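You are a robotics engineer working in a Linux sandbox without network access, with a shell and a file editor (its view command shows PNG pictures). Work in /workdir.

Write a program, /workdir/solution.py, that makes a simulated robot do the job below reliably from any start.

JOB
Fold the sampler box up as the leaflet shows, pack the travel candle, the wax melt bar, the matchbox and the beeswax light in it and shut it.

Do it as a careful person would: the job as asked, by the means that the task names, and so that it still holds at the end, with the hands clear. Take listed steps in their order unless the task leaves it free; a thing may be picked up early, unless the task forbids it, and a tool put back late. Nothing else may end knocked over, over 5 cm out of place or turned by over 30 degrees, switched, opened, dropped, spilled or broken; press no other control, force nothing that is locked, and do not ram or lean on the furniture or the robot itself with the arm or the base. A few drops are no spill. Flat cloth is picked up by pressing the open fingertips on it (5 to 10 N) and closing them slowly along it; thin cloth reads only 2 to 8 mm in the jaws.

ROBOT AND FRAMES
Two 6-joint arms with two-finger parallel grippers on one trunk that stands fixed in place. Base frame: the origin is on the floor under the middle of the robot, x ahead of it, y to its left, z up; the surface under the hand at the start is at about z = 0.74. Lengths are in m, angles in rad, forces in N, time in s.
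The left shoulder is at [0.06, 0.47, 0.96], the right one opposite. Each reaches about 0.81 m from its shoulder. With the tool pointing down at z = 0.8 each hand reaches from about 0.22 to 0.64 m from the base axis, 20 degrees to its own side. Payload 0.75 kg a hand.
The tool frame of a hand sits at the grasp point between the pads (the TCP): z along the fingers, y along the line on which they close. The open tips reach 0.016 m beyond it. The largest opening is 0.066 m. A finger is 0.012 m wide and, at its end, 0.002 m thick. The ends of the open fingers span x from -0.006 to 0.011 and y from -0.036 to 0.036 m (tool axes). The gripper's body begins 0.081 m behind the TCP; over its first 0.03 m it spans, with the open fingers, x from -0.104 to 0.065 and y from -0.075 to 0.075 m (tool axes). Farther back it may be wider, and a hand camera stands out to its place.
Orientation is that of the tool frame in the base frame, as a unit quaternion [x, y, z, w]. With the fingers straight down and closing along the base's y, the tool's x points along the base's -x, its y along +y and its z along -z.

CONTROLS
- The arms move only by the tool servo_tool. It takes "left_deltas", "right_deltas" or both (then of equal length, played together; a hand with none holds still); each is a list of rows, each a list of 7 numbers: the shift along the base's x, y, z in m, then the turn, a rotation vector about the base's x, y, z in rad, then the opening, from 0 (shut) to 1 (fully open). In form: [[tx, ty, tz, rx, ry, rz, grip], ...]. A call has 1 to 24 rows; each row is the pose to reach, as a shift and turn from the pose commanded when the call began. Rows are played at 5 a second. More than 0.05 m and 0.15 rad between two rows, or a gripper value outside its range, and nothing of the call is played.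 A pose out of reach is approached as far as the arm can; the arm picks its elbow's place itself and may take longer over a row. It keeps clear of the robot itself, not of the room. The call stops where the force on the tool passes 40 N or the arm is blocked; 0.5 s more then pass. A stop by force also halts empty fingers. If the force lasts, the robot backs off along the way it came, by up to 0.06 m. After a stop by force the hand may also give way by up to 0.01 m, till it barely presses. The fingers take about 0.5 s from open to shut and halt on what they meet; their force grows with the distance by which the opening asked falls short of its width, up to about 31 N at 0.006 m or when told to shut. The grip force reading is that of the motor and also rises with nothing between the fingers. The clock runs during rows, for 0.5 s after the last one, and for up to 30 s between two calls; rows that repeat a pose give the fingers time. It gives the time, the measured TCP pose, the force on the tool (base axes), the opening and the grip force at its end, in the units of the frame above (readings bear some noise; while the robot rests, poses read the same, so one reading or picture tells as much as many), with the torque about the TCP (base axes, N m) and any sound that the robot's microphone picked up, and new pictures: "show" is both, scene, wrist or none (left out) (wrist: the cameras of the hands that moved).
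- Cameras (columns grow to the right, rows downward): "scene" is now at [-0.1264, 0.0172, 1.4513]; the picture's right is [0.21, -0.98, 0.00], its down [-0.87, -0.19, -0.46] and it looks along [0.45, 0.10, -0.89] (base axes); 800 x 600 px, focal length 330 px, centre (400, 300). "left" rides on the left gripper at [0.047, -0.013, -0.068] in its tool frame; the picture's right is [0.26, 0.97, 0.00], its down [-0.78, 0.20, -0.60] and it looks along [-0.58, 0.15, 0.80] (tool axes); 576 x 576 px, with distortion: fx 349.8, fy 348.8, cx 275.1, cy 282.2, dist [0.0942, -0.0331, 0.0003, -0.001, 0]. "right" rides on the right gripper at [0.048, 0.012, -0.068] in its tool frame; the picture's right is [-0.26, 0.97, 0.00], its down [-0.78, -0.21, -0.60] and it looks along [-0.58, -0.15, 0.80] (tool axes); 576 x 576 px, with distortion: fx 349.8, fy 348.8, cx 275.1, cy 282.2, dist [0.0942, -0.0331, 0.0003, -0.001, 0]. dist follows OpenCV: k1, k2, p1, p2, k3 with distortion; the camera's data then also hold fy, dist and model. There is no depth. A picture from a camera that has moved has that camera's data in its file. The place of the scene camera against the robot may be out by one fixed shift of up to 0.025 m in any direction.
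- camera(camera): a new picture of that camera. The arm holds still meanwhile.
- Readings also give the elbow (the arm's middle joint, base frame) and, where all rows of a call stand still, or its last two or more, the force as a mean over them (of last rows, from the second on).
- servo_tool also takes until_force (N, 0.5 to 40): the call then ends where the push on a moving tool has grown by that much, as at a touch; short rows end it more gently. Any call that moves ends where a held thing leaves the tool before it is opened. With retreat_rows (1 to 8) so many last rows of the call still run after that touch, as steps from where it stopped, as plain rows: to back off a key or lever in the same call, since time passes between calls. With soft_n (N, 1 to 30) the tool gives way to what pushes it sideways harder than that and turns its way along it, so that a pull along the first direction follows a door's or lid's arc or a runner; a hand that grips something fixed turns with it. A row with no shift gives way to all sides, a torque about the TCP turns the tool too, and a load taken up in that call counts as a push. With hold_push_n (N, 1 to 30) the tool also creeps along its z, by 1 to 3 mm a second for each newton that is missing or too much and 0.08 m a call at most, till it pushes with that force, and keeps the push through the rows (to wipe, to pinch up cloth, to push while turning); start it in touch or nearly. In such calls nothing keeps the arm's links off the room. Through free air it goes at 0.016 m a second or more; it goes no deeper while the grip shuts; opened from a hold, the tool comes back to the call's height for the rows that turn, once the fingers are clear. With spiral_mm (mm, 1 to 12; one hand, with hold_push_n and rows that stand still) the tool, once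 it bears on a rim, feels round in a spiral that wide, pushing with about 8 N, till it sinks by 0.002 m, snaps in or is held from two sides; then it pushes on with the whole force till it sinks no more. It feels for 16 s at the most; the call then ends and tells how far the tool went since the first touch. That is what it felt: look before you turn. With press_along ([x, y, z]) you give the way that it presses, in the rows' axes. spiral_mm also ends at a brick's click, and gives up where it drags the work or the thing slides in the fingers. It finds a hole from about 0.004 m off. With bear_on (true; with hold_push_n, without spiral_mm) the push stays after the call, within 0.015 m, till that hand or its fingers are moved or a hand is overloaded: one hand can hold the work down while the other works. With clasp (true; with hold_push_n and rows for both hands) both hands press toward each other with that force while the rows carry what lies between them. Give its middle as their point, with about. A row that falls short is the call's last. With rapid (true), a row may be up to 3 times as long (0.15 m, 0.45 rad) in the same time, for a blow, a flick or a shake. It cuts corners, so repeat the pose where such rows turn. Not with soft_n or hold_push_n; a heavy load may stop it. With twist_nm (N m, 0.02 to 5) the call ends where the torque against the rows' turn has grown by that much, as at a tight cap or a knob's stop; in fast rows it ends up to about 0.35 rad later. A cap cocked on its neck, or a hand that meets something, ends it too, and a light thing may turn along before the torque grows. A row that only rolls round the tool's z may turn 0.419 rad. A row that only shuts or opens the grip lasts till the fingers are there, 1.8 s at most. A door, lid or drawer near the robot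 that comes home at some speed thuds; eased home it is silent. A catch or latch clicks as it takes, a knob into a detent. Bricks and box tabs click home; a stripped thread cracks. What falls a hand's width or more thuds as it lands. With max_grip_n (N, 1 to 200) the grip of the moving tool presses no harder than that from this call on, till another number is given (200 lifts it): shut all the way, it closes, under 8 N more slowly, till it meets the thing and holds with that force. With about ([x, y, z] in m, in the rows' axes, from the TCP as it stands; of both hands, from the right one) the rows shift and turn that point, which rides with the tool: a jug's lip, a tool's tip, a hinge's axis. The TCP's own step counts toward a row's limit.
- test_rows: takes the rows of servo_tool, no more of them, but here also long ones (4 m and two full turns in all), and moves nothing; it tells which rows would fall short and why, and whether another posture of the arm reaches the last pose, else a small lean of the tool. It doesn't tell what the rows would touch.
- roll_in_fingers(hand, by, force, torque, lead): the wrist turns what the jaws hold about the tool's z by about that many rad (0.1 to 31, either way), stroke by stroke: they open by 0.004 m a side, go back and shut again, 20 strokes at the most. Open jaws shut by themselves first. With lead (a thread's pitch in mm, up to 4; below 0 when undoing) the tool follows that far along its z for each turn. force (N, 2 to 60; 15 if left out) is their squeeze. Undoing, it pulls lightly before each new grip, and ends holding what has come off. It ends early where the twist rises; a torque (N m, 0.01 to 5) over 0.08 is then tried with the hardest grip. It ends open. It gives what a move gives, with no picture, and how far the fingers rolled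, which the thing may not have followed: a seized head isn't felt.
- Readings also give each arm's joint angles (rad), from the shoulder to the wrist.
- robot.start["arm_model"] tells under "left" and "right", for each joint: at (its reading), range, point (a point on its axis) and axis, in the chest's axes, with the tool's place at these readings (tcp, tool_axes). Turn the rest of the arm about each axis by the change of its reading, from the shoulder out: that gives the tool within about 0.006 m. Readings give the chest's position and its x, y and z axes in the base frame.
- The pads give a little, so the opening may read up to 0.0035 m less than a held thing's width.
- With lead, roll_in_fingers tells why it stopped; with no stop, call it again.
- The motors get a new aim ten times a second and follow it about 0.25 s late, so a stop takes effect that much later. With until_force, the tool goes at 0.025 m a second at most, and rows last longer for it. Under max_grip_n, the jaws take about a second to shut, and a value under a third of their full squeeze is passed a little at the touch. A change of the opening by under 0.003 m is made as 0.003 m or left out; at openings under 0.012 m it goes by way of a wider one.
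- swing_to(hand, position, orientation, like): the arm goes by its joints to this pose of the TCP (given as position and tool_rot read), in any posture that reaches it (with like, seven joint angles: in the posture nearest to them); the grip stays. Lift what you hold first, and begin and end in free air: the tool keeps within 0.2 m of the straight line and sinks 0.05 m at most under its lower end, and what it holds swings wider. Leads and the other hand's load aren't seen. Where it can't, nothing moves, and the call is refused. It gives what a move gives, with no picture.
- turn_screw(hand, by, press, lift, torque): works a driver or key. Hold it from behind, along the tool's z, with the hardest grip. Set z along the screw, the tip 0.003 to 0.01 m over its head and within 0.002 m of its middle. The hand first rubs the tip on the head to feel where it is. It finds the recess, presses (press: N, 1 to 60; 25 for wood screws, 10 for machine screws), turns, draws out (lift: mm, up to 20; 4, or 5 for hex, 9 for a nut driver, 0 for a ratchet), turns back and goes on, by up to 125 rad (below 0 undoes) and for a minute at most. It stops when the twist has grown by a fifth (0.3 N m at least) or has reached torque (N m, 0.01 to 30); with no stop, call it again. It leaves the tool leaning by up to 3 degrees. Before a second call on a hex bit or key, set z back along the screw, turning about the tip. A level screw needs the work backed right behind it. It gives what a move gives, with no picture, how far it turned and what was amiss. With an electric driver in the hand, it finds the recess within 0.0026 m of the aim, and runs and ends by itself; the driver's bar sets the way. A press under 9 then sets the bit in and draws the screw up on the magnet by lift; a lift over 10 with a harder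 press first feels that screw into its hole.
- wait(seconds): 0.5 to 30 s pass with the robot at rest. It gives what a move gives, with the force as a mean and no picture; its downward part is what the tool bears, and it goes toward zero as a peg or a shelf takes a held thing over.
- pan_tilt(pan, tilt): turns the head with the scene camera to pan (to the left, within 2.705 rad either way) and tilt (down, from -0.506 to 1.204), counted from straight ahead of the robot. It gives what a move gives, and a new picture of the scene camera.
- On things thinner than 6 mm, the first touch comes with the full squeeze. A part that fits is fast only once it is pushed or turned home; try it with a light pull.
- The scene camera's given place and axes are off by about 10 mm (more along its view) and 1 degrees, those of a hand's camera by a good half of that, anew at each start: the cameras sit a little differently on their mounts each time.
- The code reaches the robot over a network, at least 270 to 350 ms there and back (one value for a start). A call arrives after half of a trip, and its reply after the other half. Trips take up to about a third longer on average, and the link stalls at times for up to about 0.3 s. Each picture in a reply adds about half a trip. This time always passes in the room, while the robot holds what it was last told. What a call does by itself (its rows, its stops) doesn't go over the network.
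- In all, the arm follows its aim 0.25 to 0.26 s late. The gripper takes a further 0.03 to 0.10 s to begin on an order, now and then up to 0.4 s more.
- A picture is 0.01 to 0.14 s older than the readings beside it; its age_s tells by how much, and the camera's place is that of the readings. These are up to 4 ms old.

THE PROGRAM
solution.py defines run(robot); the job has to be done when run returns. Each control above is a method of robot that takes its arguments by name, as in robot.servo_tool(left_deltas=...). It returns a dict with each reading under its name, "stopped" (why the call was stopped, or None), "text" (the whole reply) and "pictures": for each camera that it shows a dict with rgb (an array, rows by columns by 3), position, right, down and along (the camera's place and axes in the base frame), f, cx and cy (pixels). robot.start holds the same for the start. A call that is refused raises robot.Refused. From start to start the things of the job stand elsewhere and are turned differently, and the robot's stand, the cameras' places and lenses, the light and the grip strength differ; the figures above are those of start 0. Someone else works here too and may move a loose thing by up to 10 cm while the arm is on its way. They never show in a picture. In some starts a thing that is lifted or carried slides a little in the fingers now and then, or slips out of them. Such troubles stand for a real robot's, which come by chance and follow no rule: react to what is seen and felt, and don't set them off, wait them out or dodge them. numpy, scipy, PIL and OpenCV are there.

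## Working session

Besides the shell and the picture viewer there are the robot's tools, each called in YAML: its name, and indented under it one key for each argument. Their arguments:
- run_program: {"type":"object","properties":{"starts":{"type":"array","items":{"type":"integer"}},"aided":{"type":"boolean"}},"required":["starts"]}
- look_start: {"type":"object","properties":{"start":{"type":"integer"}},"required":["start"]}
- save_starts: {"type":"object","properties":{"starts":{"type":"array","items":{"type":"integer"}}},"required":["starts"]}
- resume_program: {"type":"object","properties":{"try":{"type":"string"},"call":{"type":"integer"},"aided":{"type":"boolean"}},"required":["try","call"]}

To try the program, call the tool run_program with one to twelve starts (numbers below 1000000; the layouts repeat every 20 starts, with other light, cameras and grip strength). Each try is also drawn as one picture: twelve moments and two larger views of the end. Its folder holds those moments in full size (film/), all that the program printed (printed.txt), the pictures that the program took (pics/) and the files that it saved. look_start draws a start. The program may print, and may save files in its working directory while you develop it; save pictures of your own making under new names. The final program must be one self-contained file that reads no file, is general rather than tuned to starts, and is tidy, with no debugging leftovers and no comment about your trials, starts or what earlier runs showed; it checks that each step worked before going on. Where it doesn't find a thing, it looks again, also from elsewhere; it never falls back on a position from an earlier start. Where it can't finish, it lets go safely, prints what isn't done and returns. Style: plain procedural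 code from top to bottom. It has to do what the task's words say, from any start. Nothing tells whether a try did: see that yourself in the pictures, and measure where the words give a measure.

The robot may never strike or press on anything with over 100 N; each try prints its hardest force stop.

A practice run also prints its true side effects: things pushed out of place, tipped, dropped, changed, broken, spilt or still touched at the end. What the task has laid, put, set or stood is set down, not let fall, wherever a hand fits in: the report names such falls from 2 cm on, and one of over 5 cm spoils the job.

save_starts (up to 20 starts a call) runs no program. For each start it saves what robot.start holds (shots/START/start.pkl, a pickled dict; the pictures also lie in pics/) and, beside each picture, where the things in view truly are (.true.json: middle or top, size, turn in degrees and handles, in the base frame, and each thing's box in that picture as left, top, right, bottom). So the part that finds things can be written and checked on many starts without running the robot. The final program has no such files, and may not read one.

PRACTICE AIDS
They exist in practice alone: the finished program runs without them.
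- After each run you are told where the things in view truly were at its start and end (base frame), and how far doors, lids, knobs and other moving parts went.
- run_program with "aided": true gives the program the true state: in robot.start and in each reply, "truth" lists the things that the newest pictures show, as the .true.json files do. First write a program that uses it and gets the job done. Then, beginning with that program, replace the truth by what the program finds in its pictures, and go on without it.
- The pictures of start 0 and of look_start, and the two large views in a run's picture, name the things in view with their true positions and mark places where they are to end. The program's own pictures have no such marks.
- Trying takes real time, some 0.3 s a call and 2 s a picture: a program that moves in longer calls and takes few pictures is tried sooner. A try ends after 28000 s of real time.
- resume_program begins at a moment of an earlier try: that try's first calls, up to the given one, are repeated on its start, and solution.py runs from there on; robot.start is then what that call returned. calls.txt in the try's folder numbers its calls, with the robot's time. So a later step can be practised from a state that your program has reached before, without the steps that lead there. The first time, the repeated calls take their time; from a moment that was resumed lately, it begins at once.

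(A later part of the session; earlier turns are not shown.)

```bash
cd /workdir; grep -n '^def \|^[A-Z_]* = ' dev/main.py; cat dev/edlib.py; cat dev/t64.py
```

```text
9:HANDS = ("left", "right")
10:TABLE = 0.74
11:OPENING = 0.0659
12:DOWN = np.diag([-1.0, 1.0, -1.0])
13:UP = np.array([0.0, 0.0, 1.0])
14:JOINTS = [0, 1, 3, 4, 5, 6]
15:STIFFNESS = np.array([80.0, 220.0, 220.0, 15.0, 80.0, 12.0])
16:OVERSHOOT = np.array([0.0015, 0.0005, 0.0045, 0.0025, 0.0035, 0.002])
17:S = {}
26:def unit(v):
31:def mm(*values):
35:def rot(vector):
39:def rotvec(R):
43:def turn(axis, degrees):
47:def wrap(angle, period=2 * np.pi):
51:def bearing(way):
55:def tool(along, x_hint):
64:def shoulder(hand):
68:def forward(hand, q):
81:def inverse(hand, q, p, R):
95:def joint_lead(hand, q, side):
105:def joints(hand):
112:def true_pose(hand, q):
118:def pose(hand):
123:def goal(hand):
128:def solve(hand, q, p, R):
133:def pushing(hand, where, force, torque=np.zeros(3)):
140:def call(name, **arguments):
146:def begin(robot):
164:def camera_axes(picture):
168:def anchor(hand, side):
175:def between(a, b, step=0.03):
182:def plan(hand, path):
199:def bridge(last, aims):
213:def schedule(paths):
223:def drive(paths, touch=False, **options):
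253:def settle(hand, where, within=0.001):
265:def shut_fingers(hand, force):
271:def project(view, points):
283:def make_view(picture):
291:def sample(image, pixels, outside=0.0):
298:def normals(view, points, along, outward):
307:def peak(score, offsets, reach):
316:def finger_outline(width):
330:def fit_mount(view, width):
358:def block(near, far):
364:FINGER = [block((-2, 7.9, 0, 2.1, 16), (-26, 22, 5, 28, -50)), block((-24, 24, 4, 25, -44), (-30, 30, 4, 25, -56)),
366:PALM = [block((-26, 26, -76, 76, -81), (-26, 26, -76, 76, -108)), block((-48, 28, -28, 28, -92), (-48, 28, -28, 28, -200)),
370:def arm_parts(hand, fingers_only=False):
384:def flatten(view, image, centre, half, step):
393:def mark_arms(view, camera):
407:def add_tones(view, camera):
424:def likeness(view, name):
439:def corrected(view, x):
445:def hand_view(hand):
462:def scene_view():
472:CARD = 0.0028
477:def make_panels():
504:PANELS = make_panels()
505:NAMES = list(PANELS)
506:EARS = list(product(("front ear", "back ear"), (1, -1)))
507:LOCKED = {"front": 89.4, "top": 84.0, "inner": 95.5, ("side", 1): 89.0, ("side", -1): 89.0, ("front ear", 1): 89.6, ("front ear", -1): 89.6}
509:BACK_UP = {"back": 89.5, ("back ear", 1): 89.5, ("back ear", -1): 89.5}
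512:def make_edges():
529:EDGES = make_edges()
532:def box_frame():
537:def fold(angles):
548:def hidden(eye, points, own, frames):
563:def visible_edges(view, angles, panels=None):
588:def edge_score(view, edges, offsets):
607:def fit_box(view, known, free, start, slack, reaches, panels=None):
647:def family(names):
656:def prism(outline, bottom, top):
660:def panel_corners(angles):
664:def agreement(view, card, angles, panels):
675:def scan_angles(view, angles, unknown):
694:def share_found(counts):
698:def merit(fit):
702:def best_fit(view, angles, loose, first, panels=None):
716:def read_box(hand, view, unknown=None, first=False):
742:def ring(corners, radius):
748:ITEMS = {
756:def shadow(view, parts, place):
765:def paint(outlines, centre, half, step):
773:def locate(view, name, parts, guess, reach, turns, step):
787:def find_item(view, name, guess, reach):
801:def box_parts():
807:def find_box(view, guess, reach, turn_by):
814:def look(hand, unknown=None, first=False):
826:def calibrate(sights):
846:def on_map(layer, points):
851:def footprint(parts, places):
856:def clearance(blocked):
861:def map_room(view):
876:def slant(toward_x, toward_y, camera_side):
881:def lean(heading, degrees):
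887:def tip_corners(opening):
892:def at(point, R, opening=0.0, lead=None):
903:def frame(name, angles):
908:def spot(name, point, angles):
914:def outward(name):
919:def polar(out, degrees):
924:def swing(hand, a, b):
941:def travel(hand, where, opening=None, height=0.11):
950:def push(hand, stroke, **options):
962:def watch(hand, point, R, unknown=None, opening=1.0, height=0.11):
977:def hold(hand, point, R, force=14.0, opening=1.0):
985:def hold_with(force):
990:def let_go(way=0.04 * UP):
998:def withdraw(hand, way):
1005:def pad(point, R, opening, out):
1013:def pry(hand, name, edge, R, end, over=20.0, narrow=0.5, squeeze=6.5, stride=0.005):
1045:def sweep(hand, name, edge, R, end, press=2.0, dwell=6.0):
1063:def swing_ear(hand, name, end):
1083:def way_to(target):
1088:def shares(change):
1092:def drag(contacts, target):
1118:def raise_front(hand):
1147:def roll(hand):
1180:def seat(hand, force):
1189:def fork(name, point, angles, camera_side, back=0.0):
1195:def clamp(hand, name, point, camera_side, tilt=0.0, force=0.0):
1208:def unclamp(hand):
1214:def carry(hand, name, point, camera_side, target):
1225:def lift_lid(hand, end=66.0):
1244:def lid_tip(angle, depth, gap=0.0):
1254:SLOTS = {"wax melt bar": (0.029, -0.031), "matchbox": (-0.034, 0.033), "travel candle": (-0.042, -0.024), "beeswax light": (0.032, 0.029)}
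1258:def side_of(hand):
1262:def hand_for(name):
1266:def park(*hands, height=0.146):
1272:def make_way(*hands):
1277:def step_aside():
1287:def survey(view, names):
1307:def grasps(hand, name, place):
1330:def within_reach(hand, p, R):
1340:def choose_grasp(hand, name, place):
1347:def spy(hand, name, reach):
1358:def holds(hand, width):
1362:def pick(hand, name):
1390:def release(hand, wider):
1396:def check_load():
1401:def set_down(p, R):
1413:def free_spots(hand, name):
1426:def put_aside():
1444:def slot(hand, name):
1456:def is_in_box(name):
1468:def roles():
1473:def station(place):
1477:def angle_of(name):
1481:def scene_box():
1492:def find_blank():
1526:def clear_away(name):
1536:def bring(place):
1562:def crease(hand, name, edge, R, view, end=80.0, over=20.0):
1572:def bend(hand, name, edge, R, view, wanted, ends, press, ear=None):
1582:def raise_sides():
1612:def fold_ears(end):
1633:def see_front():
1640:def roll_front():
1662:def lock_front():
1684:def fold_wings():
1710:def pack(name):
1731:def raise_lid():
1749:def hold_tray():
1755:def swing_lid():
1775:def pin_back():
1793:def corner_grip(total, flap, reach=23.0, gap=0.0):
1800:def take_corner():
1814:def back_box():
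1824:def tuck_flap():
1834:def on_lid(total, lean_by):
1840:def press_lid():
1851:def lid_is_down():
1858:def shut_lid():
1884:def guess_lid():
1897:def recover():
1917:def attempt(robot, step, *arguments):
1930:STEPS = [("finding the blank and the things", find_blank),
1941:def run(robot):
import re
P='/workdir/dev/main.py'
class Ed:
    def __init__(s): s.t=open(P).read()
    def rep(s,a,b):
        assert s.t.count(a)==1,(s.t.count(a),a); s.t=s.t.replace(a,b)
    def fn(s,name,new):
        m=re.search(r'^def '+name+r'\(.*?(?=^\S)',s.t+'\nX',re.S|re.M); assert m,name
        s.t=s.t[:m.start()]+(new.strip('\n')+'\n\n\n' if new else '')+s.t[m.end():]
    def save(s): compile(s.t,P,'exec'); open(P,'w').write(s.t.rstrip('\n')+'\n')
import sys; sys.path.insert(0,'/workdir/dev')
from dry import *
import dry as DD
patch(); LIM.update(railx=0.17,table=0.03,hands=0.05); LIM['card ']=0.004; LIM['pitch']=0.3
M.pushing=lambda h,w,*a:true_pose(h,solve(h,S['goal'][h],*w[:2])[0])+w[2:]
def pd(P,angles,names):
    R,t=fold(angles); best=(9,None)
    for i,n in enumerate(NAMES):
        if n not in names: continue
        L=(P-t[i])@R[i]; o=cv2.convexHull(PANELS[n]['outline'].astype(np.float32))[:,0]; sd=unit(np.roll(o,-1,0)-o)
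        d=-(sd[:,0]*(L[:,1:2]-o[:,1])-sd[:,1]*(L[:,:1]-o[:,0])).min(1); z=np.abs(L[:,2]-CARD/2)-CARD/2
        dist=np.where((d>0)|(z>0),np.hypot(np.maximum(d,0),np.maximum(z,0)),np.maximum(d,z)).min()
        if dist<best[0]: best=(round(dist*1000)/1000,n)
    return best
for st in (2,1):
    f,b,n=dry(st); S["box"]=station(PACKING_AT); S['locked']=True
    S['angles'].update(LOCKED); S['angles'].update({('back ear',1):88,('back ear',-1):88,('wing',1):90,('wing',-1):90,'flap':58,'back':17,'lid':15})
    park(f,b); M.hold_tray()
    for grip in (0.05,0.45):
      C=cloud(f,S['goal'][f],grip)
      for lid in (39,):
        A={**S['angles'],'back':89,'lid':lid}
        print(st,grip,lid,sorted([(pd(v,A,['lid','flap',('wing',1),('wing',-1)]),k) for k,v in C.items()],key=lambda x:x[0][0])[:2])
    for ang,dep in ((28,62),(41,81),(52,94),(128,94),(156,94)):
        q=solve(b,S['goal'][b],*M.lid_tip(ang,dep)); C=cloud(b,q[0],0)
        print(ang,dep,round(q[1],4),'table',round(min(v[:,2].min() for k,v in C.items())-TABLE,3),gaps({f:S['goal'][f],b:q[0]},{f:0.05,b:0},S['angles'])['hands'])
    LOG.clear(); T('shut',M.shut_lid)
```

```bash
cd /workdir; sed -n 468,545p dev/main.py; sed -n 876,1012p dev/main.py; sed -n 1185,1253p dev/main.py
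```

```text
# ---------------------------------------------------------------- the box

# The box frame lies on the table under the middle of the bottom: y points to the lid, z up.
CARD = 0.0028
SIDE_X, WALL_Y, EAR_Y, WALL_TOP, LID_Y, FLAP_Y, WING_X = 0.0864, 0.0815, 0.0782, 0.1308, 0.1306, 0.2835, 0.0821
SIDE_HEIGHT, WALL_WIDTH = 0.0496, 0.0068


def make_panels():
    """Each panel's parent, hinge point, hinge axis and outline in the flat blank (parents first)."""
    def mirrored(half):
        return half + [(-x, y) for x, y in half[::-1]]

    panels = {
        "bottom": (None, (0, 0), (1, 0), mirrored([(86.4, -81.5), (86.4, 81.5)])),
        "front": ("bottom", (0, -81.5), (-1, 0), mirrored([(88.2, -130.8), (88.2, -85.5), (86.4, -81.5)])),
        "top": ("front", (0, -130.8), (-1, 0), mirrored([(86, -137.6), (88.2, -130.8)])),
        "inner": ("top", (0, -137.6), (-1, 0), mirrored([(30.1, -185.8), (32.1, -188.8), (63.3, -188.8), (65.3, -185.8),
                                                       (81.2, -185.8), (84.2, -137.6)])),
        "back": ("bottom", (0, 81.5), (1, 0), mirrored([(86.7, 81.5), (86.7, 130.6)])),
        "lid": ("back", (0, 130.6), (1, 0), mirrored([(82.1, 130.6), (82.1, 283.5)])),
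        "flap": ("lid", (0, 283.5), (1, 0), mirrored([(77.8, 283.5), (65.7, 324.9)])),
    }
    for s in (1, -1):
        for name, parent, point, axis, outline in (
                ("side", "bottom", (86.4, 0), (0, -s), [(86.4, -78.2), (136, -78.2), (136, 78.2), (86.4, 78.2)]),
                ("front ear", ("side", s), (0, -78.2), (-1, 0), [(90.1, -139.4), (123.9, -139.4), (134.1, -119.4), (134.1, -78.2), (90.1, -78.2)]),
                ("back ear", ("side", s), (0, 78.2), (1, 0), [(90.1, 78.2), (134.1, 78.2), (134.1, 114.6), (124, 134.5), (90.1, 134.5)]),
                ("wing", "lid", (82.1, 0), (0, -s), [(82.1, 136), (90, 138.2), (96, 141.9), (106.8, 152.7), (115.8, 166.9), (123.3, 182.2),
                                                     (123.3, 261.3), (82.1, 277.8)])):
            panels[name, s] = (parent, (s * point[0], point[1]), axis, [(s * x, y) for x, y in outline][::s])
    return {name: dict(parent=parent, point=np.r_[np.array(point) / 1000, CARD / 2], axis=np.r_[axis, 0.0], outline=np.array(outline) / 1000)
            for name, (parent, point, axis, outline) in panels.items()}


PANELS = make_panels()
NAMES = list(PANELS)
EARS = list(product(("front ear", "back ear"), (1, -1)))
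LOCKED = {"front": 89.4, "top": 84.0, "inner": 95.5, ("side", 1): 89.0, ("side", -1): 89.0, ("front ear", 1): 89.6, ("front ear", -1): 89.6}

BACK_UP = {"back": 89.5, ("back ear", 1): 89.5, ("back ear", -1): 89.5}


def make_edges():
    """Points along all panel edges: panel, the panel whose hinge the edge is (or -1), place, direction."""
    slots = [np.array([(s * 29.3, -78.2), (s * 29.3, -73.6), (s * 66.1, -73.6), (s * 66.1, -78.2)][::s]) / 1000 for s in (1, -1)]
    rows = []
    for index, name in enumerate(NAMES):
        hinges = [k for k, other in enumerate(NAMES) if k and (other == name or PANELS[other]["parent"] == name)]
        for outline in [PANELS[name]["outline"]] + (slots if name == "bottom" else []):
            for a, b in zip(outline, np.roll(outline, -1, 0)):
                n = max(1, int(np.linalg.norm(b - a) / 0.003))
                for k in range(n):
                    point = a + (b - a) * (k + 0.5) / n
                    on = [h for h in hinges if abs(np.cross(PANELS[NAMES[h]]["axis"], np.r_[point, 0] - PANELS[NAMES[h]]["point"])[2]) < 2e-4]
                    rows.append((index, on[0] if on else -1, *point, CARD / 2, *unit(b - a), 0))
    rows = np.array(rows)
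    return rows[:, 0].astype(int), rows[:, 1].astype(int), rows[:, 2:5], rows[:, 5:8]


EDGES = make_edges()


def box_frame():
    x, y, yaw = S["box"]
    return np.array([x, y, TABLE]), rot([0, 0, yaw])


def fold(angles):
    """Rotation and shift of every panel from the flat blank into the base frame."""
    origin, axes = box_frame()
    frames = {None: (axes, origin)}
    for name, panel in PANELS.items():
        R, t = frames[panel["parent"]]
        step = rot(panel["axis"] * np.radians(angles.get(name, 0.0)))
        frames[name] = (R @ step, t + R @ (panel["point"] - step @ panel["point"]))
    return np.array([frames[name][0] for name in NAMES]), np.array([frames[name][1] for name in NAMES])
def slant(toward_x, toward_y, camera_side):
    """Tool orientation with the fingers pointing down, leaning by so many degrees toward x and y."""
    return tool([np.tan(np.radians(toward_x)), np.tan(np.radians(toward_y)), -1], camera_side)


def lean(heading, degrees):
    """Tool orientation with both fingertips level, leaning toward a heading (degrees from x) and the camera on the other side."""
    way = np.array([np.cos(np.radians(heading)), np.sin(np.radians(heading)), 0])
    return tool(polar(way, degrees - 90), -way)


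def tip_corners(opening):
    half = opening * OPENING / 2
    return np.array([(x, s * y, 0.016) for x in (-0.002, 0.0079) for y in (half, half + 0.0021) for s in (1, -1)])


def at(point, R, opening=0.0, lead=None):
    """Tool pose with the fingertips over a point of the box frame and their lowest corner at its height.

    With lead, the low corner that lies farthest that way takes the place of the tips' middle."""
    corners = tip_corners(opening) @ R.T
    offset = corners.mean(0) if lead is None else corners[(corners @ (lead - UP)).argmax()].copy()
    offset[2] = corners[:, 2].min()
    origin, axes = box_frame()
    return origin + axes @ (point - offset), axes @ R


def frame(name, angles):
    """A panel's rotation and shift into the base frame once some hinges are turned."""
    return [part[NAMES.index(name)] for part in fold({**S["angles"], **angles})]


def spot(name, point, angles):
    """Where a point of the flat blank lies in the box frame once some hinges are turned."""
    (origin, axes), (R, t) = box_frame(), frame(name, angles)
    return (R @ point + t - origin) @ axes


def outward(name):
    """The way from a panel's hinge to its free edge in the flat blank."""
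    return np.cross(UP, PANELS[name]["axis"])


def polar(out, degrees):
    a = np.radians(degrees)
    return out * np.cos(a) + UP * np.sin(a)


def swing(hand, a, b):
    """Poses on the straight way from a to b, with the wrist rolling the way that its range allows."""
    def upright(z):
        return rot(np.cross(-UP, z) / np.sinc(np.arccos(min(1.0, -z[2])) / np.pi))

    def heading(p, R):
        inward = bearing(p - shoulder(hand)) + np.pi
        return inward + wrap(bearing(upright(R[:, 2]).T @ R[:, 0]) - inward)

    first, last, path = heading(*a), heading(*b), []
    n = 1 + int(max(np.linalg.norm(b[0] - a[0]) / 0.03, np.hypot(last - first, np.linalg.norm(b[1][:, 2] - a[1][:, 2])) / 0.12))
    for k in np.arange(1, n + 1) / n:
        R = upright(unit(a[1][:, 2] + k * (b[1][:, 2] - a[1][:, 2]))) @ rot((first + k * (last - first) - np.pi) * UP) @ DOWN
        path.append((a[0] + k * (b[0] - a[0]), R))
    return path


def travel(hand, where, opening=None, height=0.11):
    """Go to a pose by way of a height that clears the card."""
    start = goal(hand)
    over_start, over_end = [(np.r_[p[:2], max(p[2], TABLE + height)], R) for p, R in (start, where[:2])]
    rise = between(start, over_start) if over_start[0][2] - start[0][2] > 1e-3 else []
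    rest = swing(hand, over_start, over_end) + (between(over_end, where) if over_end[0][2] - where[0][2] > 1e-3 else [])
    drive({hand: rise + [point + (S["grip"][hand] if opening is None else opening,) for point in rest]})


def push(hand, stroke, **options):
    """Play poses, each with the force (box frame) that the hand is to exert there; a holding hand pushes back."""
    axes = box_frame()[1]
    paths = {hand: [pushing(hand, where, axes @ force) for where, force in stroke]}
    for other, (held, down) in S["holding"].items():
        paths[other] = []
        for where, force in stroke:
            back = -0.65 * axes @ (force * [1, 1, 0])
            paths[other].append(pushing(other, held, back - down * UP, np.cross(where[0] - held[0], back) * UP))
    drive(paths, touch=True, **options)


def watch(hand, point, R, unknown=None, opening=1.0, height=0.11):
    """Look at the box with the fingertips at a point of its frame; again where it stands elsewhere, and from farther back where it is not seen."""
    before = S["box"]
    for back in (0.0, 0.04, 0.02):
        travel(hand, at(point - back * R[:, 2], R), opening, height)
        if look(hand, unknown):
            break
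    else:
        raise Failed("the box is not seen")
    if np.linalg.norm(S["box"][:2] - before[:2]) > 0.03:
        raise Failed("the box has moved")
    if np.abs(way_to(before) * [1, 1, 0.35]).max() > 0.014:
        look(hand, unknown)


def hold(hand, point, R, force=14.0, opening=1.0):
    """Press a flat panel on the table with the fingertips."""
    watch(hand, point + 0.08 * UP, R, opening=opening)
    settle(hand, at(point + 0.004 * UP, R, opening))
    push(hand, [(at(point, R, opening), 0 * UP), (at(point, R, opening), -force * UP)])
    S["holding"] = {hand: (at(point, R, opening), force)}


def hold_with(force):
    """Set how hard the holding hand presses from the next stroke on."""
    S["holding"] = {hand: (held, force) for hand, (held, _) in S["holding"].items()}


def let_go(way=0.04 * UP):
    """Lift the holding hand off the card and draw it away (box frame)."""
    holding, S["holding"] = S["holding"], {}
    for hand in holding:
        p, R = pose(hand)
        drive({hand: [(p, R), (p + 0.02 * UP, R), (p + box_frame()[1] @ way, R)]})


def withdraw(hand, way):
    """Take the push off a hand and draw it away (box frame)."""
    p, R = pose(hand)
    push(hand, [((p + box_frame()[1] @ way * share, R), 0 * UP) for share in (0, 0.4, 1)])
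    anchor(hand, S["side"][hand])


def pad(point, R, opening, out):
    """Tool pose with the low corner of the outer finger's pad at a point of the box frame."""
    way = np.sign(R[:, 1] @ out) * R[:, 1]
    corner = R @ [0.0079 if R[2, 0] < 0 else -0.002, 0, 0.016] + way * opening * OPENING / 2
    origin, axes = box_frame()
    return origin + axes @ (point - corner), axes @ R, opening


    push(hand, [(at(ridge, R), -share * force * UP) for share in (0, 0.3, 0.6, 1, 1, 1, 1, 1)])
    withdraw(hand, 0.03 * UP)


def fork(name, point, angles, camera_side, back=0.0):
    """Tool pose with a point of a panel between the pads and the fingers pointing at its hinge."""
    (R, t), out = frame(name, angles), outward(name)
    return R @ (point + back * out + CARD / 2 * UP) + t, tool(-R @ out, box_frame()[1] @ camera_side)


def clamp(hand, name, point, camera_side, tilt=0.0, force=0.0):
    """Grip a standing wall from above, leaning along it, and bear down on it."""
    p, R = fork(name, point, {}, camera_side)
    R = turn(R[:, 1], tilt) @ R
    travel(hand, (p + 0.045 * UP, R), 0.85)
    settle(hand, (p + 0.036 * UP, R), 0.0015)
    drive({hand: [(p + z * UP, R) for z in (0.02, 0.01, 0)]})
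    shut_fingers(hand, 22)
    if force:
        push(hand, [((p, R), -share * force * UP) for share in (0, 0.5, 1)])
        S["holding"] = {hand: ((p, R), force)}


def unclamp(hand):
    S["holding"] = {}
    p, R = pose(hand)
    drive({hand: [(p, R)] + [(p, R, 0.45)] * 3 + [(p + z * R[:, 2] / R[2, 2], R) for z in (0.02, 0.045)]}, max_grip_n=200)


def carry(hand, name, point, camera_side, target):
    """Grip a standing wall from above and slide the box to a place on the table."""
    clamp(hand, name, point, camera_side)
    start, change, path = S["box"], way_to(target), []
    for share in shares(change):
        S["box"] = start + share * change
        path.append(fork(name, point, {}, camera_side))
    drive({hand: path})
    unclamp(hand)


def lift_lid(hand, end=66.0):
    """Take the lid by its flap and bend the back wall up, pulling so that the lid stays straight."""
    start, flap = S["angles"].get("back", 0.0), S["angles"]["flap"]

    def grip(angle, back=0.0):
        angles = {"back": angle, "flap": flap}
        return fork("flap", np.array([0, 0.308, 0]), angles, S["near"] * X, back)

    travel(hand, grip(start, 0.04), 0.5)
    settle(hand, grip(start, 0.034), 0.0015)
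    drive({hand: [grip(start, 0.02), grip(start, 0.01), grip(start)]})
    shut_fingers(hand, 15)
    push(hand, [(grip(angle), min(2.5, angle / 2) * polar(Y, angle)) for angle in np.linspace(start, end, 14)])
    call("wait", seconds=3)
    rest = 0.5 * end
    push(hand, [(grip(angle), 0 * UP) for angle in np.linspace(end, rest, 6)])
    drive({hand: [grip(rest) + (0.5,)] * 3 + [grip(rest, 0.025), grip(rest, 0.05)]}, max_grip_n=200)


def lid_tip(angle, depth, gap=0.0):
    """Pose of the shut fingers behind the lid and so many mm from its end, for the sum of the back wall's and the lid's angles."""
    angles = {"back": min(angle, 89.0), "lid": max(angle - 89.0, 0.0)}
    end = spot("lid", np.array([-0.036 * S["near"], FLAP_Y, 0]), angles)
    return at(end - depth / 1000 * polar(Y, max(angle, 55.0)) + gap * Y, slant(0, -55, Y), 0, -Y)


# ---------------------------------------------------------------- the things to pack

# Where each thing goes: how far from the box's middle away from the robot and to its left.
```

```bash
cd /workdir; sed -n 1445,1730p dev/main.py; cat dev/t76.py; ls -dt /workdir/*/ | head; ls -dt runs/* 2>/dev/null | head -14
```

```text
    """The tool's pose at a thing's place in the box; it leans a little where the arm is at full stretch."""
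    origin, axes = box_frame()
    p = origin + axes @ [-S["near"] * SLOTS[name][0], -S["near"] * SLOTS[name][1], CARD + GRASP_Z]
    away = unit((p - shoulder(hand)) * [1, 1, 0])
    for tilt in (0, 2, 4, 6, 8):
        R = turn(np.cross(away, UP), tilt) @ axes @ slant(0, 0, S["near"] * X)
        if within_reach(hand, p + 0.004 * (away - UP), R):
            break
    return p, R


def is_in_box(name):
    origin, axes = box_frame()
    return np.all(np.abs((S["items"][name][:2] - origin[:2]) @ axes[:2, :2]) < (0.073, 0.063))


# ---------------------------------------------------------------- the job

HEAD_TILT, TRIES, AJAR = 1.0, 7, 156.0
# Where the box stands for each part of the work: ahead of the robot, and toward the hand at its front wall.
SIDES_AT, FRONT_AT, WINGS_AT, PACKING_AT = (0.407, 0.086), (0.412, -0.025), (0.405, 0.135), (0.39, 0.0)


def roles():
    """The hand at the front wall, the hand at the lid, and the way along the box's x toward the robot."""
    return HANDS[S["near"] < 0], HANDS[S["near"] > 0], S["near"]


def station(place):
    return np.array([place[0], place[1] * S["near"], np.pi * (S["near"] > 0)])


def angle_of(name):
    return S["angles"].get(name, 0.0)


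def scene_box():
    """A view of the scene camera with the hands out of its way, and the box's place in it."""
    step_aside()
    for near in (bool(S["angles"]), False):
        view = scene_view()
        place, score = find_box(view, S["box"], 0.15, 40) if near else find_box(view, np.array([0.43, 0, 0]), 0.3, 180)
        if score > 0.4:
            return view, place
    raise Failed("the box is not seen")


def find_blank():
    """Find the flat blank, and set both arms and the scene camera right by it."""
    S["scene"] = np.zeros(6)
    call("pan_tilt", pan=0.0, tilt=HEAD_TILT)
    S["box"] = first = scene_box()[1]
    S["near"] = 1 if np.cos(first[2]) < 0 else -1
    sights = []
    for hand, way in zip(roles(), (-1, 1)):
        k = side_of(hand)
        p, R = at(np.array([0, way * 0.195, 0.145]), slant(0, 0, way * Y))
        away = (p - shoulder(hand)) * [1, 1, 0]
        tour = [(p - unit(away) * max(np.linalg.norm(away) - 0.54, 0), R)]
        tour += [(mm(x, k * y, 140) + TABLE * UP, slant(toward_x, k * toward_y, camera_side)) for x, y, toward_x, toward_y, camera_side in (
            (390, 130, 0, 0, -X), (430, 140, 0, -45, -X), (440, 40, 0, -30, -k * Y), (420, 80, 0, 20, -X), (350, 60, 25, 15, -X))]
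        for where in tour:
            travel(hand, where, 1)
            if look(hand, first=True):
                (origin, axes), (p, R) = box_frame(), pose(hand)
                sights.append((hand, joints(hand), (p - origin) @ axes, axes.T @ R))
                calibrate(sights)
        if sum(sight[0] == hand for sight in sights) < 3:
            raise Failed(f"the {hand} camera does not show the blank")
        park(hand)
    view, second = scene_box()
    if np.abs((second - first) * [1, 1, 0.2]).max() > 0.012:
        raise Failed("the blank has moved")
    S["scene"] = fit_box(view, {}, {}, np.r_[0, 0, 0, S["box"][:2] - second[:2], 0], (0.01, 0.01, 0.07, 0.02, 0.02, 0.015), (8, 6, 4, 3, 2, 2))[0]
    view = corrected(view, S["scene"])
    survey(view, ITEMS)
    S["room"] = map_room(view)
    change = way_to(station(SIDES_AT))
    S["busy"] = clearance(footprint(box_parts(), [S["box"] + share * change for share in shares(change)] + [station(FRONT_AT)]))


def clear_away(name):
    """Move a thing aside where it lies in the way of the folding."""
    if on_map(S["busy"], S["items"][name]) < ITEMS[name]["radius"] + 0.012:
        hand = hand_for(name)
        pick(hand, name)
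        put_aside()
        if spy(hand, name, 0.05) is None:
            raise Failed(f"the {name} is not where it was put")


def bring(place):
    """Slide the box to where the next step is within reach of both hands."""
    (f, b, n), target = roles(), station(place)
    start, sent, weights = S["box"], None, np.array([1, 1, 0.2])
    for near_enough in (0.009, 0.009, 0.009, 0.012, 0.015, 0.02):
        if S["locked"]:
            hand, point, R = f, mm(75 * n, -70, 135), slant(0, 0, n * X)
        elif angle_of(("side", n)) > 75:
            hand, point, R = b, mm(50 * n, 90, 115), slant(0, -5, Y)
        else:
            hand, point, R = f, mm(0, -120, 90), slant(0, 10, -Y)
        make_way(b if hand == f else f)
        watch(hand, point, R)
        if np.abs(way_to(target) * weights).max() < near_enough:
            return
        if S["locked"]:
            carry(f, "front", mm(0, -112, 0), n * X, target)
        elif angle_of(("side", n)) > 75:
            carry(b, ("side", n), mm(124 * n, 40, 0), Y, target)
        else:
            followed = 1.0 if sent is None else np.clip(-way_to(start) * weights @ sent / (sent @ sent), 0.6, 1.0)
            start, sent = S["box"], way_to(target) / followed * weights
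            drag({b: (mm(0, 200, 2.8), slant(0, -10, Y), 7), f: (mm(0, -120, 2.8), R, 10)}, start + sent / weights)
    raise Failed("the box does not slide to its place")


def crease(hand, name, edge, R, view, end=80.0, over=20.0):
    """Pry a flat panel up till it stays high enough for a finger to get behind it."""
    for _ in range(7):
        watch(hand, *view, unknown={name: (0, 110)})
        if angle_of(name) >= 28:
            return
        pry(hand, name, edge, R, {name: end}, over, 0.5, 8.5 if angle_of(name) < 4 else 6.5)
    raise Failed(f"the panel {name} does not lift")


def bend(hand, name, edge, R, view, wanted, ends, press, ear=None):
    """Bend a creased panel over, farther and harder each time, till it springs back no more than to the wanted angle."""
    for end, harder in zip(ends, (1, 1.25, 1.5)):
        if angle_of(name) < wanted:
            sweep(hand, name, edge, R, end, press * harder, 4)
            watch(hand, *view, unknown={name: (20, 120), **({ear: (-45, 0)} if ear else {})})
    if angle_of(name) < wanted - 4:
        raise Failed(f"the panel {name} does not stay up")


def raise_sides():
    f, b, n = roles()
    near, near_edge, near_R = ("side", n), mm(136 * n, 25, 0), slant(-8 * n, -18, Y)
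    far, far_edge, far_R = ("side", -n), mm(-136 * n, -15, 0), slant(8 * n, 25, -Y)
    near_view, far_view = (mm(105 * n, 100, 80), near_R), (mm(-105 * n, -90, 80), far_R)
    bring(SIDES_AT)
    if angle_of(far) < 28:
        park(f)
        hold(b, mm(30 * n, 35, 2.8), lean(90 + 10 * n, -28), 13)
        crease(f, far, far_edge, far_R, far_view)
        park(f)
        let_go()
    if angle_of(near) < 78:
        park(b)
        hold(f, mm(-45 * n, -12, 2.8), lean(270, -33), 9.5)
        crease(b, near, near_edge, near_R, near_view)
        bend(b, near, near_edge, near_R, near_view, 82, (143, 147, 151), 14, ("back ear", n))
        S["angles"]["front ear", n] = angle_of(("back ear", n))
        park(b)
        let_go()
    park(f)
    hold(b, mm(30 * n, 35, 2.8), lean(90 + 10 * n, -28), 10)
    crease(f, far, far_edge, far_R, far_view)
    bend(f, far, far_edge, slant(0, 25, -Y), far_view, 82, (143, 147, 151), 11, ("front ear", -n))
    S["angles"]["back ear", -n] = angle_of(("front ear", -n))
    park(f)
    let_go()
    park(b)


def fold_ears(end):
    f, b, n = roles()
    hand, holder, way = (f, b, -1) if end == "front" else (b, f, 1)
    ears = [(end + " ear", s) for s in (n, -n)]
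    view = mm(0, 135 * way, 115), slant(0, 0, way * Y)
    bring(SIDES_AT if end == "front" else FRONT_AT)
    park(hand)
    hold(holder, mm(0, 190 if end == "front" else -160, 2.8), lean(90 * way, 20), 10)
    watch(hand, *view, unknown={ear: (-50, 110) for ear in ears})
    for ear in ears:
        for angle in (152, 158, 162):
            if angle_of(ear) < 79:
                swing_ear(hand, ear, angle)
                watch(hand, *view, unknown={ear: (0, 110)})
        if angle_of(ear) < 74:
            raise Failed(f"the {end} ears do not stay in")
    park(hand)
    let_go()
    park(holder)


def see_front():
    """Look at the strip of the front wall from above the box's near side."""
    f, b, n = roles()
    point = np.array([0.088 * n, spot("inner", mm(0, -185.8, 0), {})[1] / 2 - 0.04, 0.115])
    watch(f, point, slant(-15 * n, 0, n * X), unknown=dict.fromkeys(("front", "top", "inner"), (0, 72)), height=0.13)


def roll_front():
    f, b, n = roles()
    if angle_of("front") > 80:
        return
    bring(FRONT_AT)
    park(f)
    hold(b, mm(0, 35, 2.8), lean(90, -34), 13, 0)
    for _ in range(8):
        see_front()
        hold_with(10 if angle_of("front") > 15 else 13)
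        if angle_of("front") > 38 and angle_of("top") + angle_of("inner") > 42:
            roll(f)
            park(b)
            return
        if angle_of("front") > 15:
            raise_front(f)
        else:
            edge, R = mm(0, -185.8, 0), slant(0, 8, n * X)
            pry(f, "inner", edge, R, dict(front=60, top=16, inner=10), 0, 1, 6.5 if spot("inner", edge, {})[2] < 0.005 else 5.5, 0.012)
    raise Failed("the front wall does not come up")


def lock_front():
    """Roll the front wall and press its tabs into their slots till they click."""
    f, b, n = roles()
    roll_front()
    for force in (13, 16, 17):
        S["locked"] = S["clicks"] > 0
        if S["locked"]:
            watch(f, mm(75 * n, -70, 135), slant(0, 0, n * X))
        else:
            see_front()
        if angle_of("front") < 80:
            raise Failed("the front wall has sprung open")
        seat(f, force)
        if S["clicks"]:
            S["locked"] = True
            S["angles"].update(LOCKED)
            return
        clamp(f, "front", mm(0, -103, 0), n * X)
        unclamp(f)
    raise Failed("the inner wall's tabs have not clicked home")


def fold_wings():
    f, b, n = roles()
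    bring(WINGS_AT)
    if angle_of(("wing", n)) < 88:
        park(f)
        hold(b, mm(-45 * n, 235, 2.8), lean(90, -30), 14)
        edge, R = mm(123.3 * n, 205, 0), slant(-8 * n, 20, -Y)
        view = mm(95 * n, 130, 90), R
        crease(f, ("wing", n), edge, R, view)
        bend(f, ("wing", n), edge, R, view, 88, (153, 155, 159), 1)
        park(f)
        let_go()
    park(b)
    hold(f, mm(30 * n, 195, 2.8), lean(270, -32), 15, 0.6)
    edge, view = mm(-10 * n, 324.9, 0), (mm(-20 * n, 370, 80), slant(0, -25, Y))
    crease(b, "flap", edge, slant(0, -10, n * X), view, 70, 0)
    bend(b, "flap", edge, slant(0, -30, n * X), view, 58, (112, 116, 120), 0)
    edge, R = mm(-123.3 * n, 235, 0), slant(8 * n, -25, Y)
    view = mm(-95 * n, 310, 80), R
    crease(b, ("wing", -n), edge, R, view)
    bend(b, ("wing", -n), edge, slant(0, -28, Y), view, 91, (152, 153, 157), 1)
    park(b)
    let_go()
    park(f)


def pack(name):
    hand = hand_for(name)
    bring(PACKING_AT)
    make_way(*HANDS)
    for _ in range(3):
        pick(hand, name)
        if S["load"]["R"][2, 2] < -0.995 and S["load"]["width"] == ITEMS[name]["grips"][0][1]:
            break
        put_aside()
    else:
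        raise Failed(f"the {name} cannot be taken upright")
    watch(hand, mm(20 * S["near"], 0, 100), slant(0, 0, S["near"] * X), opening=None, height=CARRY_Z)
    check_load()
    p, R = slot(hand, name)
    settle(hand, (np.r_[p[:2], TABLE + CARRY_Z], R), 0.002)
    set_down(p, R)
    if spy(hand, name, 0.04) is None or not is_in_box(name):
        raise Failed(f"the {name} is not seen in the box")
    S["packed"].add(name)


from t70 import *
import glob,os
from multiprocessing import Pool
A0=dict(LOCKED); A0.update({('wing',1):92,('wing',-1):91,'flap':61,('back ear',1):86,('back ear',-1):86})
def fit(run,name,n,starts,loose,y=0.0):
    v=load(run,name); res=[]
    for b,l in starts:
        S['box']=np.array([0.39,y*n,np.pi*(n>0)]); a=dict(A0,back=b,lid=l); S['angles']=a
        x=fit_box(v,a,{},np.zeros(6),LOOSE,(40,30,30,22,22,15,10,6,4,3,2))[0]
        res.append(fit_box(v,a,{k:8. for k in loose},x,LOOSE,(20,15,10,8,5,3,2)))
    r=max(res,key=merit); return f"{name[:3]} {share_found(r[2]):.2f} "+' '.join(f"{str(k)[:9]}={r[1][k]:.0f}".replace("('wing', ",'w') for k in loose)
def job(run):
    n=-1 if int(run.split('start')[1])%20 in(1,12,14) else 1
    S.update(table={},near=n,locked=True,load=None); f,b=('left','right') if n>0 else ('right','left')
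    names=sorted(os.path.basename(p)[:-4] for p in glob.glob(f'/workdir/runs/{run}/pics/*.png'))
    # first raise view: b camera high and near the robot
    idx=[i for i,nm in enumerate(names) if nm.endswith(b) and int(nm[:3])>480 and (lambda d:d['position'][2]>0.965 and d['position'][0]<0.25 and 0.12<abs(d['position'][1])<0.3)(json.load(open(f'/workdir/runs/{run}/pics/{nm}.json')))]
    i=idx[1]; rest=[]
    for nm in names[i+2:]:
        if nm.endswith('scene'): break
        rest.append(nm)
    out=fit(run,names[i],n,[(19,12),(22,2),(15,19)],('back','lid',('wing',1),('wing',-1)))
    if rest: out+=f' | {len(rest)} '+fit(run,rest[0],n,[(89,65),(89,55),(85,45),(75,60)],('back','lid','flap'),0.015)
    return run+' '+out
if __name__=='__main__':
    runs=sorted(os.path.basename(p) for p in glob.glob('/workdir/runs/12[89]_*') if not p.endswith('128_start69'))
    with Pool(2) as P:
        for l in P.imap(job,runs): print(l,flush=True)
/workdir/dev/
/workdir/pics/
/workdir/runs/
/workdir/shots/
/workdir/start0/
runs/129_start73
runs/129_start74
runs/129_start71
runs/129_start80
runs/129_start77
runs/129_start76
runs/129_start79
runs/129_start63
runs/129_start72
runs/129_start78
runs/129_start75
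runs/129_start69
runs/128_start63
runs/128_start61
```

```bash
cd /workdir/runs; for r in 12[5-9]_*; do echo $r $(stat -c '%w | %y' $r | sed 's/\.[0-9]* +0000//g; s/2026-12-//g') $(wc -l < $r/calls.txt); done | tail -52
```

```text
125_start20 26 07:19:31 | 26 07:20:14 317
126_start20 26 07:21:02 | 26 07:22:35 331
127_start20 26 07:23:23 | 26 07:26:01 355
128_start48 26 07:29:43 | 26 08:04:11 593
128_start60 26 07:30:13 | 26 08:05:02 633
128_start61 26 07:30:47 | 26 08:08:56 721
128_start62 26 07:30:48 | 26 08:05:30 630
128_start63 26 07:30:15 | 26 08:11:01 679
128_start64 26 07:30:14 | 26 08:03:05 614
128_start65 26 07:30:48 | 26 08:06:51 704
128_start66 26 07:29:43 | 26 08:04:00 583
128_start67 26 07:29:43 | 26 08:05:51 636
128_start68 26 07:29:44 | 26 08:03:44 589
128_start69 26 07:30:47 | 26 08:02:13 610
128_start70 26 07:30:13 | 26 08:04:39 638
129_start63 26 08:23:16 | 26 08:55:08 639
129_start69 26 08:22:49 | 26 08:53:18 597
129_start71 26 08:23:16 | 26 08:56:41 683
129_start72 26 08:22:47 | 26 08:54:47 629
129_start73 26 08:22:26 | 26 09:02:57 815
129_start74 26 08:23:18 | 26 09:01:45 717
129_start75 26 08:22:49 | 26 08:53:23 606
129_start76 26 08:22:25 | 26 08:55:36 632
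129_start77 26 08:22:26 | 26 08:55:42 628
129_start78 26 08:22:47 | 26 08:54:35 628
129_start79 26 08:23:18 | 26 08:55:24 626
129_start80 26 08:22:26 | 26 08:56:24 641
```

```bash
cd /workdir; sed -n 128,262p dev/main.py; sed -n 660,738p dev/main.py; sed -n 798,824p dev/main.py
```

```text
def solve(hand, q, p, R):
    q, short = inverse(hand, q + S["offset"][hand], p - S["shift"][hand], S["twist"][hand].T @ R)
    return q - S["offset"][hand], short


def pushing(hand, where, force, torque=np.zeros(3)):
    """Where to send the tool so that, held up at a pose, its fingertips push with a force and a torque."""
    q = solve(hand, S["goal"][hand], *where[:2])[0]
    p, R, points, axes = forward(hand, q)
    return true_pose(hand, q + (np.cross(axes, p + 0.016 * R[:, 2] - points) @ force + axes @ torque) / STIFFNESS) + where[2:]


def call(name, **arguments):
    S["reply"] = {**S["reply"], **getattr(S["robot"], name)(**arguments)}
    S["clicks"] += S["reply"]["text"].count("click")
    return S["reply"]


def begin(robot):
    start = robot.start
    S.update(robot=robot, reply=start, clicks=0, arm={}, offset={}, shift={}, twist={}, goal={}, command={}, side={}, grip={},
             mount={}, given={}, holding={}, load=None, locked=False, table={}, scene=np.zeros(6), items={},
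             packed=set(), fallen=set(), angles={}, box=np.zeros(3))
    chest = np.array(start["chest position"])
    for hand in HANDS:
        m = start["arm_model"][hand]
        S["arm"][hand] = dict(point=np.array(m["point"])[JOINTS] + chest, axis=unit(np.array(m["axis"])[JOINTS]),
                              at=np.array(m["at"])[JOINTS], range=np.array(m["range"])[JOINTS] + [0.04, -0.04],
                              tcp=np.array(m["tcp"]) + chest, axes=Rotation.from_matrix(np.array(m["tool_axes"]).T).as_matrix())
        S["offset"][hand], S["shift"][hand], S["twist"][hand] = np.zeros(6), np.zeros(3), np.eye(3)
        S["grip"][hand] = min(1.0, start[hand + "_width"] / OPENING)
        anchor(hand, np.zeros(6))
        picture, (p, R) = start["pictures"][hand], pose(hand)
        S["given"][hand] = ((picture["position"] - p) @ R, R.T @ camera_axes(picture))


def camera_axes(picture):
    return Rotation.from_matrix(np.c_[picture["right"], picture["down"], picture["along"]]).as_matrix()


def anchor(hand, side):
    """Take the measured posture as the one that the present command stands for."""
    S["side"][hand] = side
    S["goal"][hand] = q = joints(hand)
    S["command"][hand] = q + joint_lead(hand, q, side)


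def between(a, b, step=0.03):
    """Poses on the straight way from a to b, without a."""
    shift, vector = b[0] - a[0], rotvec(b[1] @ a[1].T)
    n = int(max(np.linalg.norm(shift) / step, np.linalg.norm(vector) / min(0.12, 8 * step))) + 1
    return [(a[0] + shift * k / n, rot(vector * k / n) @ a[1]) for k in range(1, n + 1)]


def plan(hand, path):
    """Joint commands for a path, each joint led by its friction in the way that it is about to go."""
    q = held = S["goal"][hand]
    side, grip, steps = S["side"][hand], S["grip"][hand], []
    for point in path:
        target, short = solve(hand, q, point[0], point[1])
        if short > 0.002:
            raise Failed(f"the {hand} hand cannot reach {np.round(point[0], 3)}")
        moving = ((np.abs(target - held) > 0.0012) | ((target - held) * side > 0)) & (hand not in S["holding"])
        side, held = np.where(moving, np.sign(target - held), side), np.where(moving, target, held)
        if not steps:
            steps.append((q + joint_lead(hand, q, side), q, side, grip))
        q, grip = target, point[2] if len(point) > 2 else grip
        steps.append((q + joint_lead(hand, q, side), q, side, grip))
    return steps


def bridge(last, aims):
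    """Rows, short enough for the controls, that lead from one set of joint commands to the next."""
    def short_enough(hand, commands):
        poses = [forward(hand, q)[:2] for q in commands]
        return np.abs(commands[1] - commands[0]).max() < 0.25 and all(
            np.linalg.norm(p1 - p0) < 0.046 and np.linalg.norm(rotvec(R1 @ R0.T)) < 0.138 for (p0, R0), (p1, R1) in zip(poses, poses[1:]))

    n = 1
    while not all(short_enough(hand, np.linspace(last[hand][0], aim[0], n + 1)) for hand, aim in aims.items()):
        n += 1
    return [{hand: (*[a + (b - a) * k for a, b in zip(last[hand][:2], aim)], *aim[2:]) for hand, aim in aims.items()}
            for k in np.arange(1, n + 1) / n]


def schedule(paths):
    """Rows in which the hands pass the points of their paths together."""
    plans = {hand: plan(hand, path) for hand, path in paths.items()}
    last, rows = {hand: (S["command"][hand], S["goal"][hand]) for hand in plans}, []
    for index in range(max(len(steps) for steps in plans.values())):
        aims = {hand: steps[min(index, len(steps) - 1)] for hand, steps in plans.items()}
        rows, last = rows + bridge(last, aims), aims
    return rows


def drive(paths, touch=False, **options):
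    """Play a path for one hand or both; with touch the arms may be left pressing on something.

    Card that slides from between the fingers does not end a path; any other stop is a failure."""
    rows = schedule(paths)
    while rows:
        part, arguments = rows[:24], dict(options)
        for hand in paths:
            p0, R0 = forward(hand, S["command"][hand])[:2]
            deltas = arguments[hand + "_deltas"] = []
            for row in part:
                S["command"][hand], S["goal"][hand], S["side"][hand], S["grip"][hand] = row[hand]
                p, R = forward(hand, S["command"][hand])[:2]
                deltas.append([float(v) for v in (*(p - p0), *rotvec(R @ R0.T), S["grip"][hand])])
        stopped = call("servo_tool", **arguments)["stopped"]
        if not stopped:
            rows = rows[24:]
            continue
        for hand in HANDS:
            anchor(hand, np.zeros(6))
        row = re.search(r"row (\d+).*held thing", stopped)
        if S["load"] or not row:
            raise Failed(f"the move was stopped: {stopped}")
        rows = rows[min(int(row[1]), len(part)) - 1:]
        rows = bridge({hand: (S["command"][hand], S["goal"][hand]) for hand in paths}, rows[0]) + rows[1:]
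    if not touch:
        for hand in paths:
            anchor(hand, S["side"][hand])


def settle(hand, where, within=0.001):
    """Move through free air and correct what the arm missed, allowing for joints that overshoot when they turn back."""
    drive({hand: between(goal(hand), where)})
    for _ in range(3):
        if np.linalg.norm(pose(hand)[0] - where[0]) < within:
            break
        error = solve(hand, S["goal"][hand], *where[:2])[0] - S["goal"][hand]
        back = (error * S["side"][hand] < 0) & (np.abs(error) > 0.0012)
        S["command"][hand] = S["command"][hand] - S["side"][hand] * back * OVERSHOOT
        drive({hand: between(goal(hand), where)})
def panel_corners(angles):
    return [prism(PANELS[name]["outline"], 0, CARD) @ R.T + t for name, R, t in zip(NAMES, *fold(angles))]


def agreement(view, card, angles, panels):
    """How well some panels explain the picture: their edges, and the card's colour in their silhouette."""
    edges = visible_edges(view, angles, panels)
    found = np.clip((edge_score(view, edges, np.arange(-2.0, 2.1)).max(1, initial=0) - 0.05) / 0.15, 0, 1)
    covered = np.zeros(card.shape, np.uint8)
    for corners in panel_corners(angles):
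        if ((corners - view["p"]) @ view["R"][:, 2]).min() > 0.02:
            cv2.fillConvexPoly(covered, cv2.convexHull(np.round(4 * project(view, corners) - 6).astype(np.int32)), 1, shift=4)
    return ((found - 0.3) * np.where(edges["crease"], 0.4, 1.0)).sum() + 0.15 * card[covered > 0].sum()


def scan_angles(view, angles, unknown):
    """The angles of some hinges, each within a range, that explain the picture best."""
    card = cv2.resize(likeness(view, "box").astype(np.float32), None, fx=0.25, fy=0.25, interpolation=cv2.INTER_AREA)
    angles = dict(angles)
    for root in [name for name in unknown if PANELS[name]["parent"] not in unknown]:
        chain = [name for name in unknown if NAMES.index(name) in family([root])]

        def vote(trial):
            return agreement(view, card, {**angles, **dict(zip(chain, trial))}, family(chain))

        step = (2.0, 5.0, 9.0)[len(chain) - 1]
        trials = sorted(product(*[np.arange(unknown[name][0], unknown[name][1] + 0.1, step) for name in chain]), key=vote)[-4:]
        while step > 2:
            step /= 2
            trials = [max(trial + step * np.array(list(product((-1, 0, 1), repeat=len(chain)))), key=vote) for trial in trials]
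        angles.update(zip(chain, max(trials, key=vote)))
    return angles


def share_found(counts):
    return counts[:, 0].sum() / max(counts[:, 1].sum(), 30)


def merit(fit):
    return fit[3]


def best_fit(view, angles, loose, first, panels=None):
    """The best of several fits that begin at different places."""
    if first:
        return fit_box(view, angles, {}, np.zeros(6), LOOSE, (40, 30, 30, 22, 22, 15, 10, 6, 4, 3, 2))
    fits = {}
    for dx, dy in product((0, -0.01, 0.01), repeat=2):
        x = fit_box(view, angles, {}, np.r_[0, 0, 0, dx, dy, 0], TIGHT, (24, 16, 10, 6), panels)[0]
        if all(np.linalg.norm(x[3:] - other) > 0.001 for other in fits):
            fits[tuple(x[3:])] = fit = fit_box(view, angles, loose, x, TIGHT, (8, 5, 3, 2), panels)
            if share_found(fit[2]) > 0.96:
                break
    return max(fits.values(), key=merit)


def read_box(hand, view, unknown=None, first=False):
    """Correct the box's place and angles and the hand's pose from a view; tells whether it shows them well enough.

    Unknown gives the range to search for hinges that may stand anywhere; the others that have been bent are roughly known."""
    unknown = unknown or {}
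    bent = [name for name, angle in S["angles"].items() if abs(angle) > 3 and not (S["locked"] and name in LOCKED)]
    loose = {name: 8.0 if name in unknown else 1.5 for name in NAMES if name in unknown or name in bent}
    fits = [best_fit(view, S["angles"], loose, first)]
    if unknown and share_found(fits[0][2]) < 0.96:
        x, angles = best_fit(view, S["angles"], loose, first, np.setdiff1d(range(len(NAMES)), family(unknown)))[:2]
        for guess in (corrected(view, x), view):
            fits.append(best_fit(view, scan_angles(guess, angles, unknown), loose, first))
            if share_found(max(fits, key=merit)[2]) > 0.88:
                break
    x, angles, counts, _ = max(fits, key=merit)
    roots = [name for name in unknown if PANELS[name]["parent"] not in unknown]
    if share_found(counts) < (0.8 if first else 0.6) or any(counts[family([name]), 0].sum() < 8 for name in roots):
        return False
    twist, move_by = x[:3] * [1, 1, 0], x[3:6] * UP
    S["box"] = np.r_[view["tcp"][:2] + rot(-x[2] * UP)[:2, :2] @ (S["box"][:2] - view["tcp"][:2] - x[3:5]), S["box"][2] - x[2]]
    S["angles"], S["shift"][hand], S["twist"][hand] = angles, S["shift"][hand] + move_by, rot(twist) @ S["twist"][hand]
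    return True

    return place if score > 0.5 else None


def box_parts():
    """The panels as they are folded, in the box frame."""
    origin, axes = box_frame()
    return [(corners - origin) @ axes for corners in panel_corners(S["angles"])]


def find_box(view, guess, reach, turn_by):
    """The box's place and turn in a picture, and how well it matches."""
    parts = box_parts()
    place = locate(view, "box", parts, guess, reach, np.radians(np.arange(-turn_by, turn_by + 1, 4)), 0.006)[0]
    return locate(view, "box", parts, place, 0.02, np.radians(np.arange(-3, 3.1, 1)), 0.0025)


def look(hand, unknown=None, first=False):
    """Read the box with a hand's camera, searching the picture where it is not as expected; tells whether it was seen."""
    view, before = hand_view(hand), S["box"]
    if read_box(hand, view, unknown, first):
        return True
    S["box"] = find_box(view, before, 0.12, 16)[0]
    if read_box(hand, view, unknown, first):
        return True
    S["box"] = before
    return False
```

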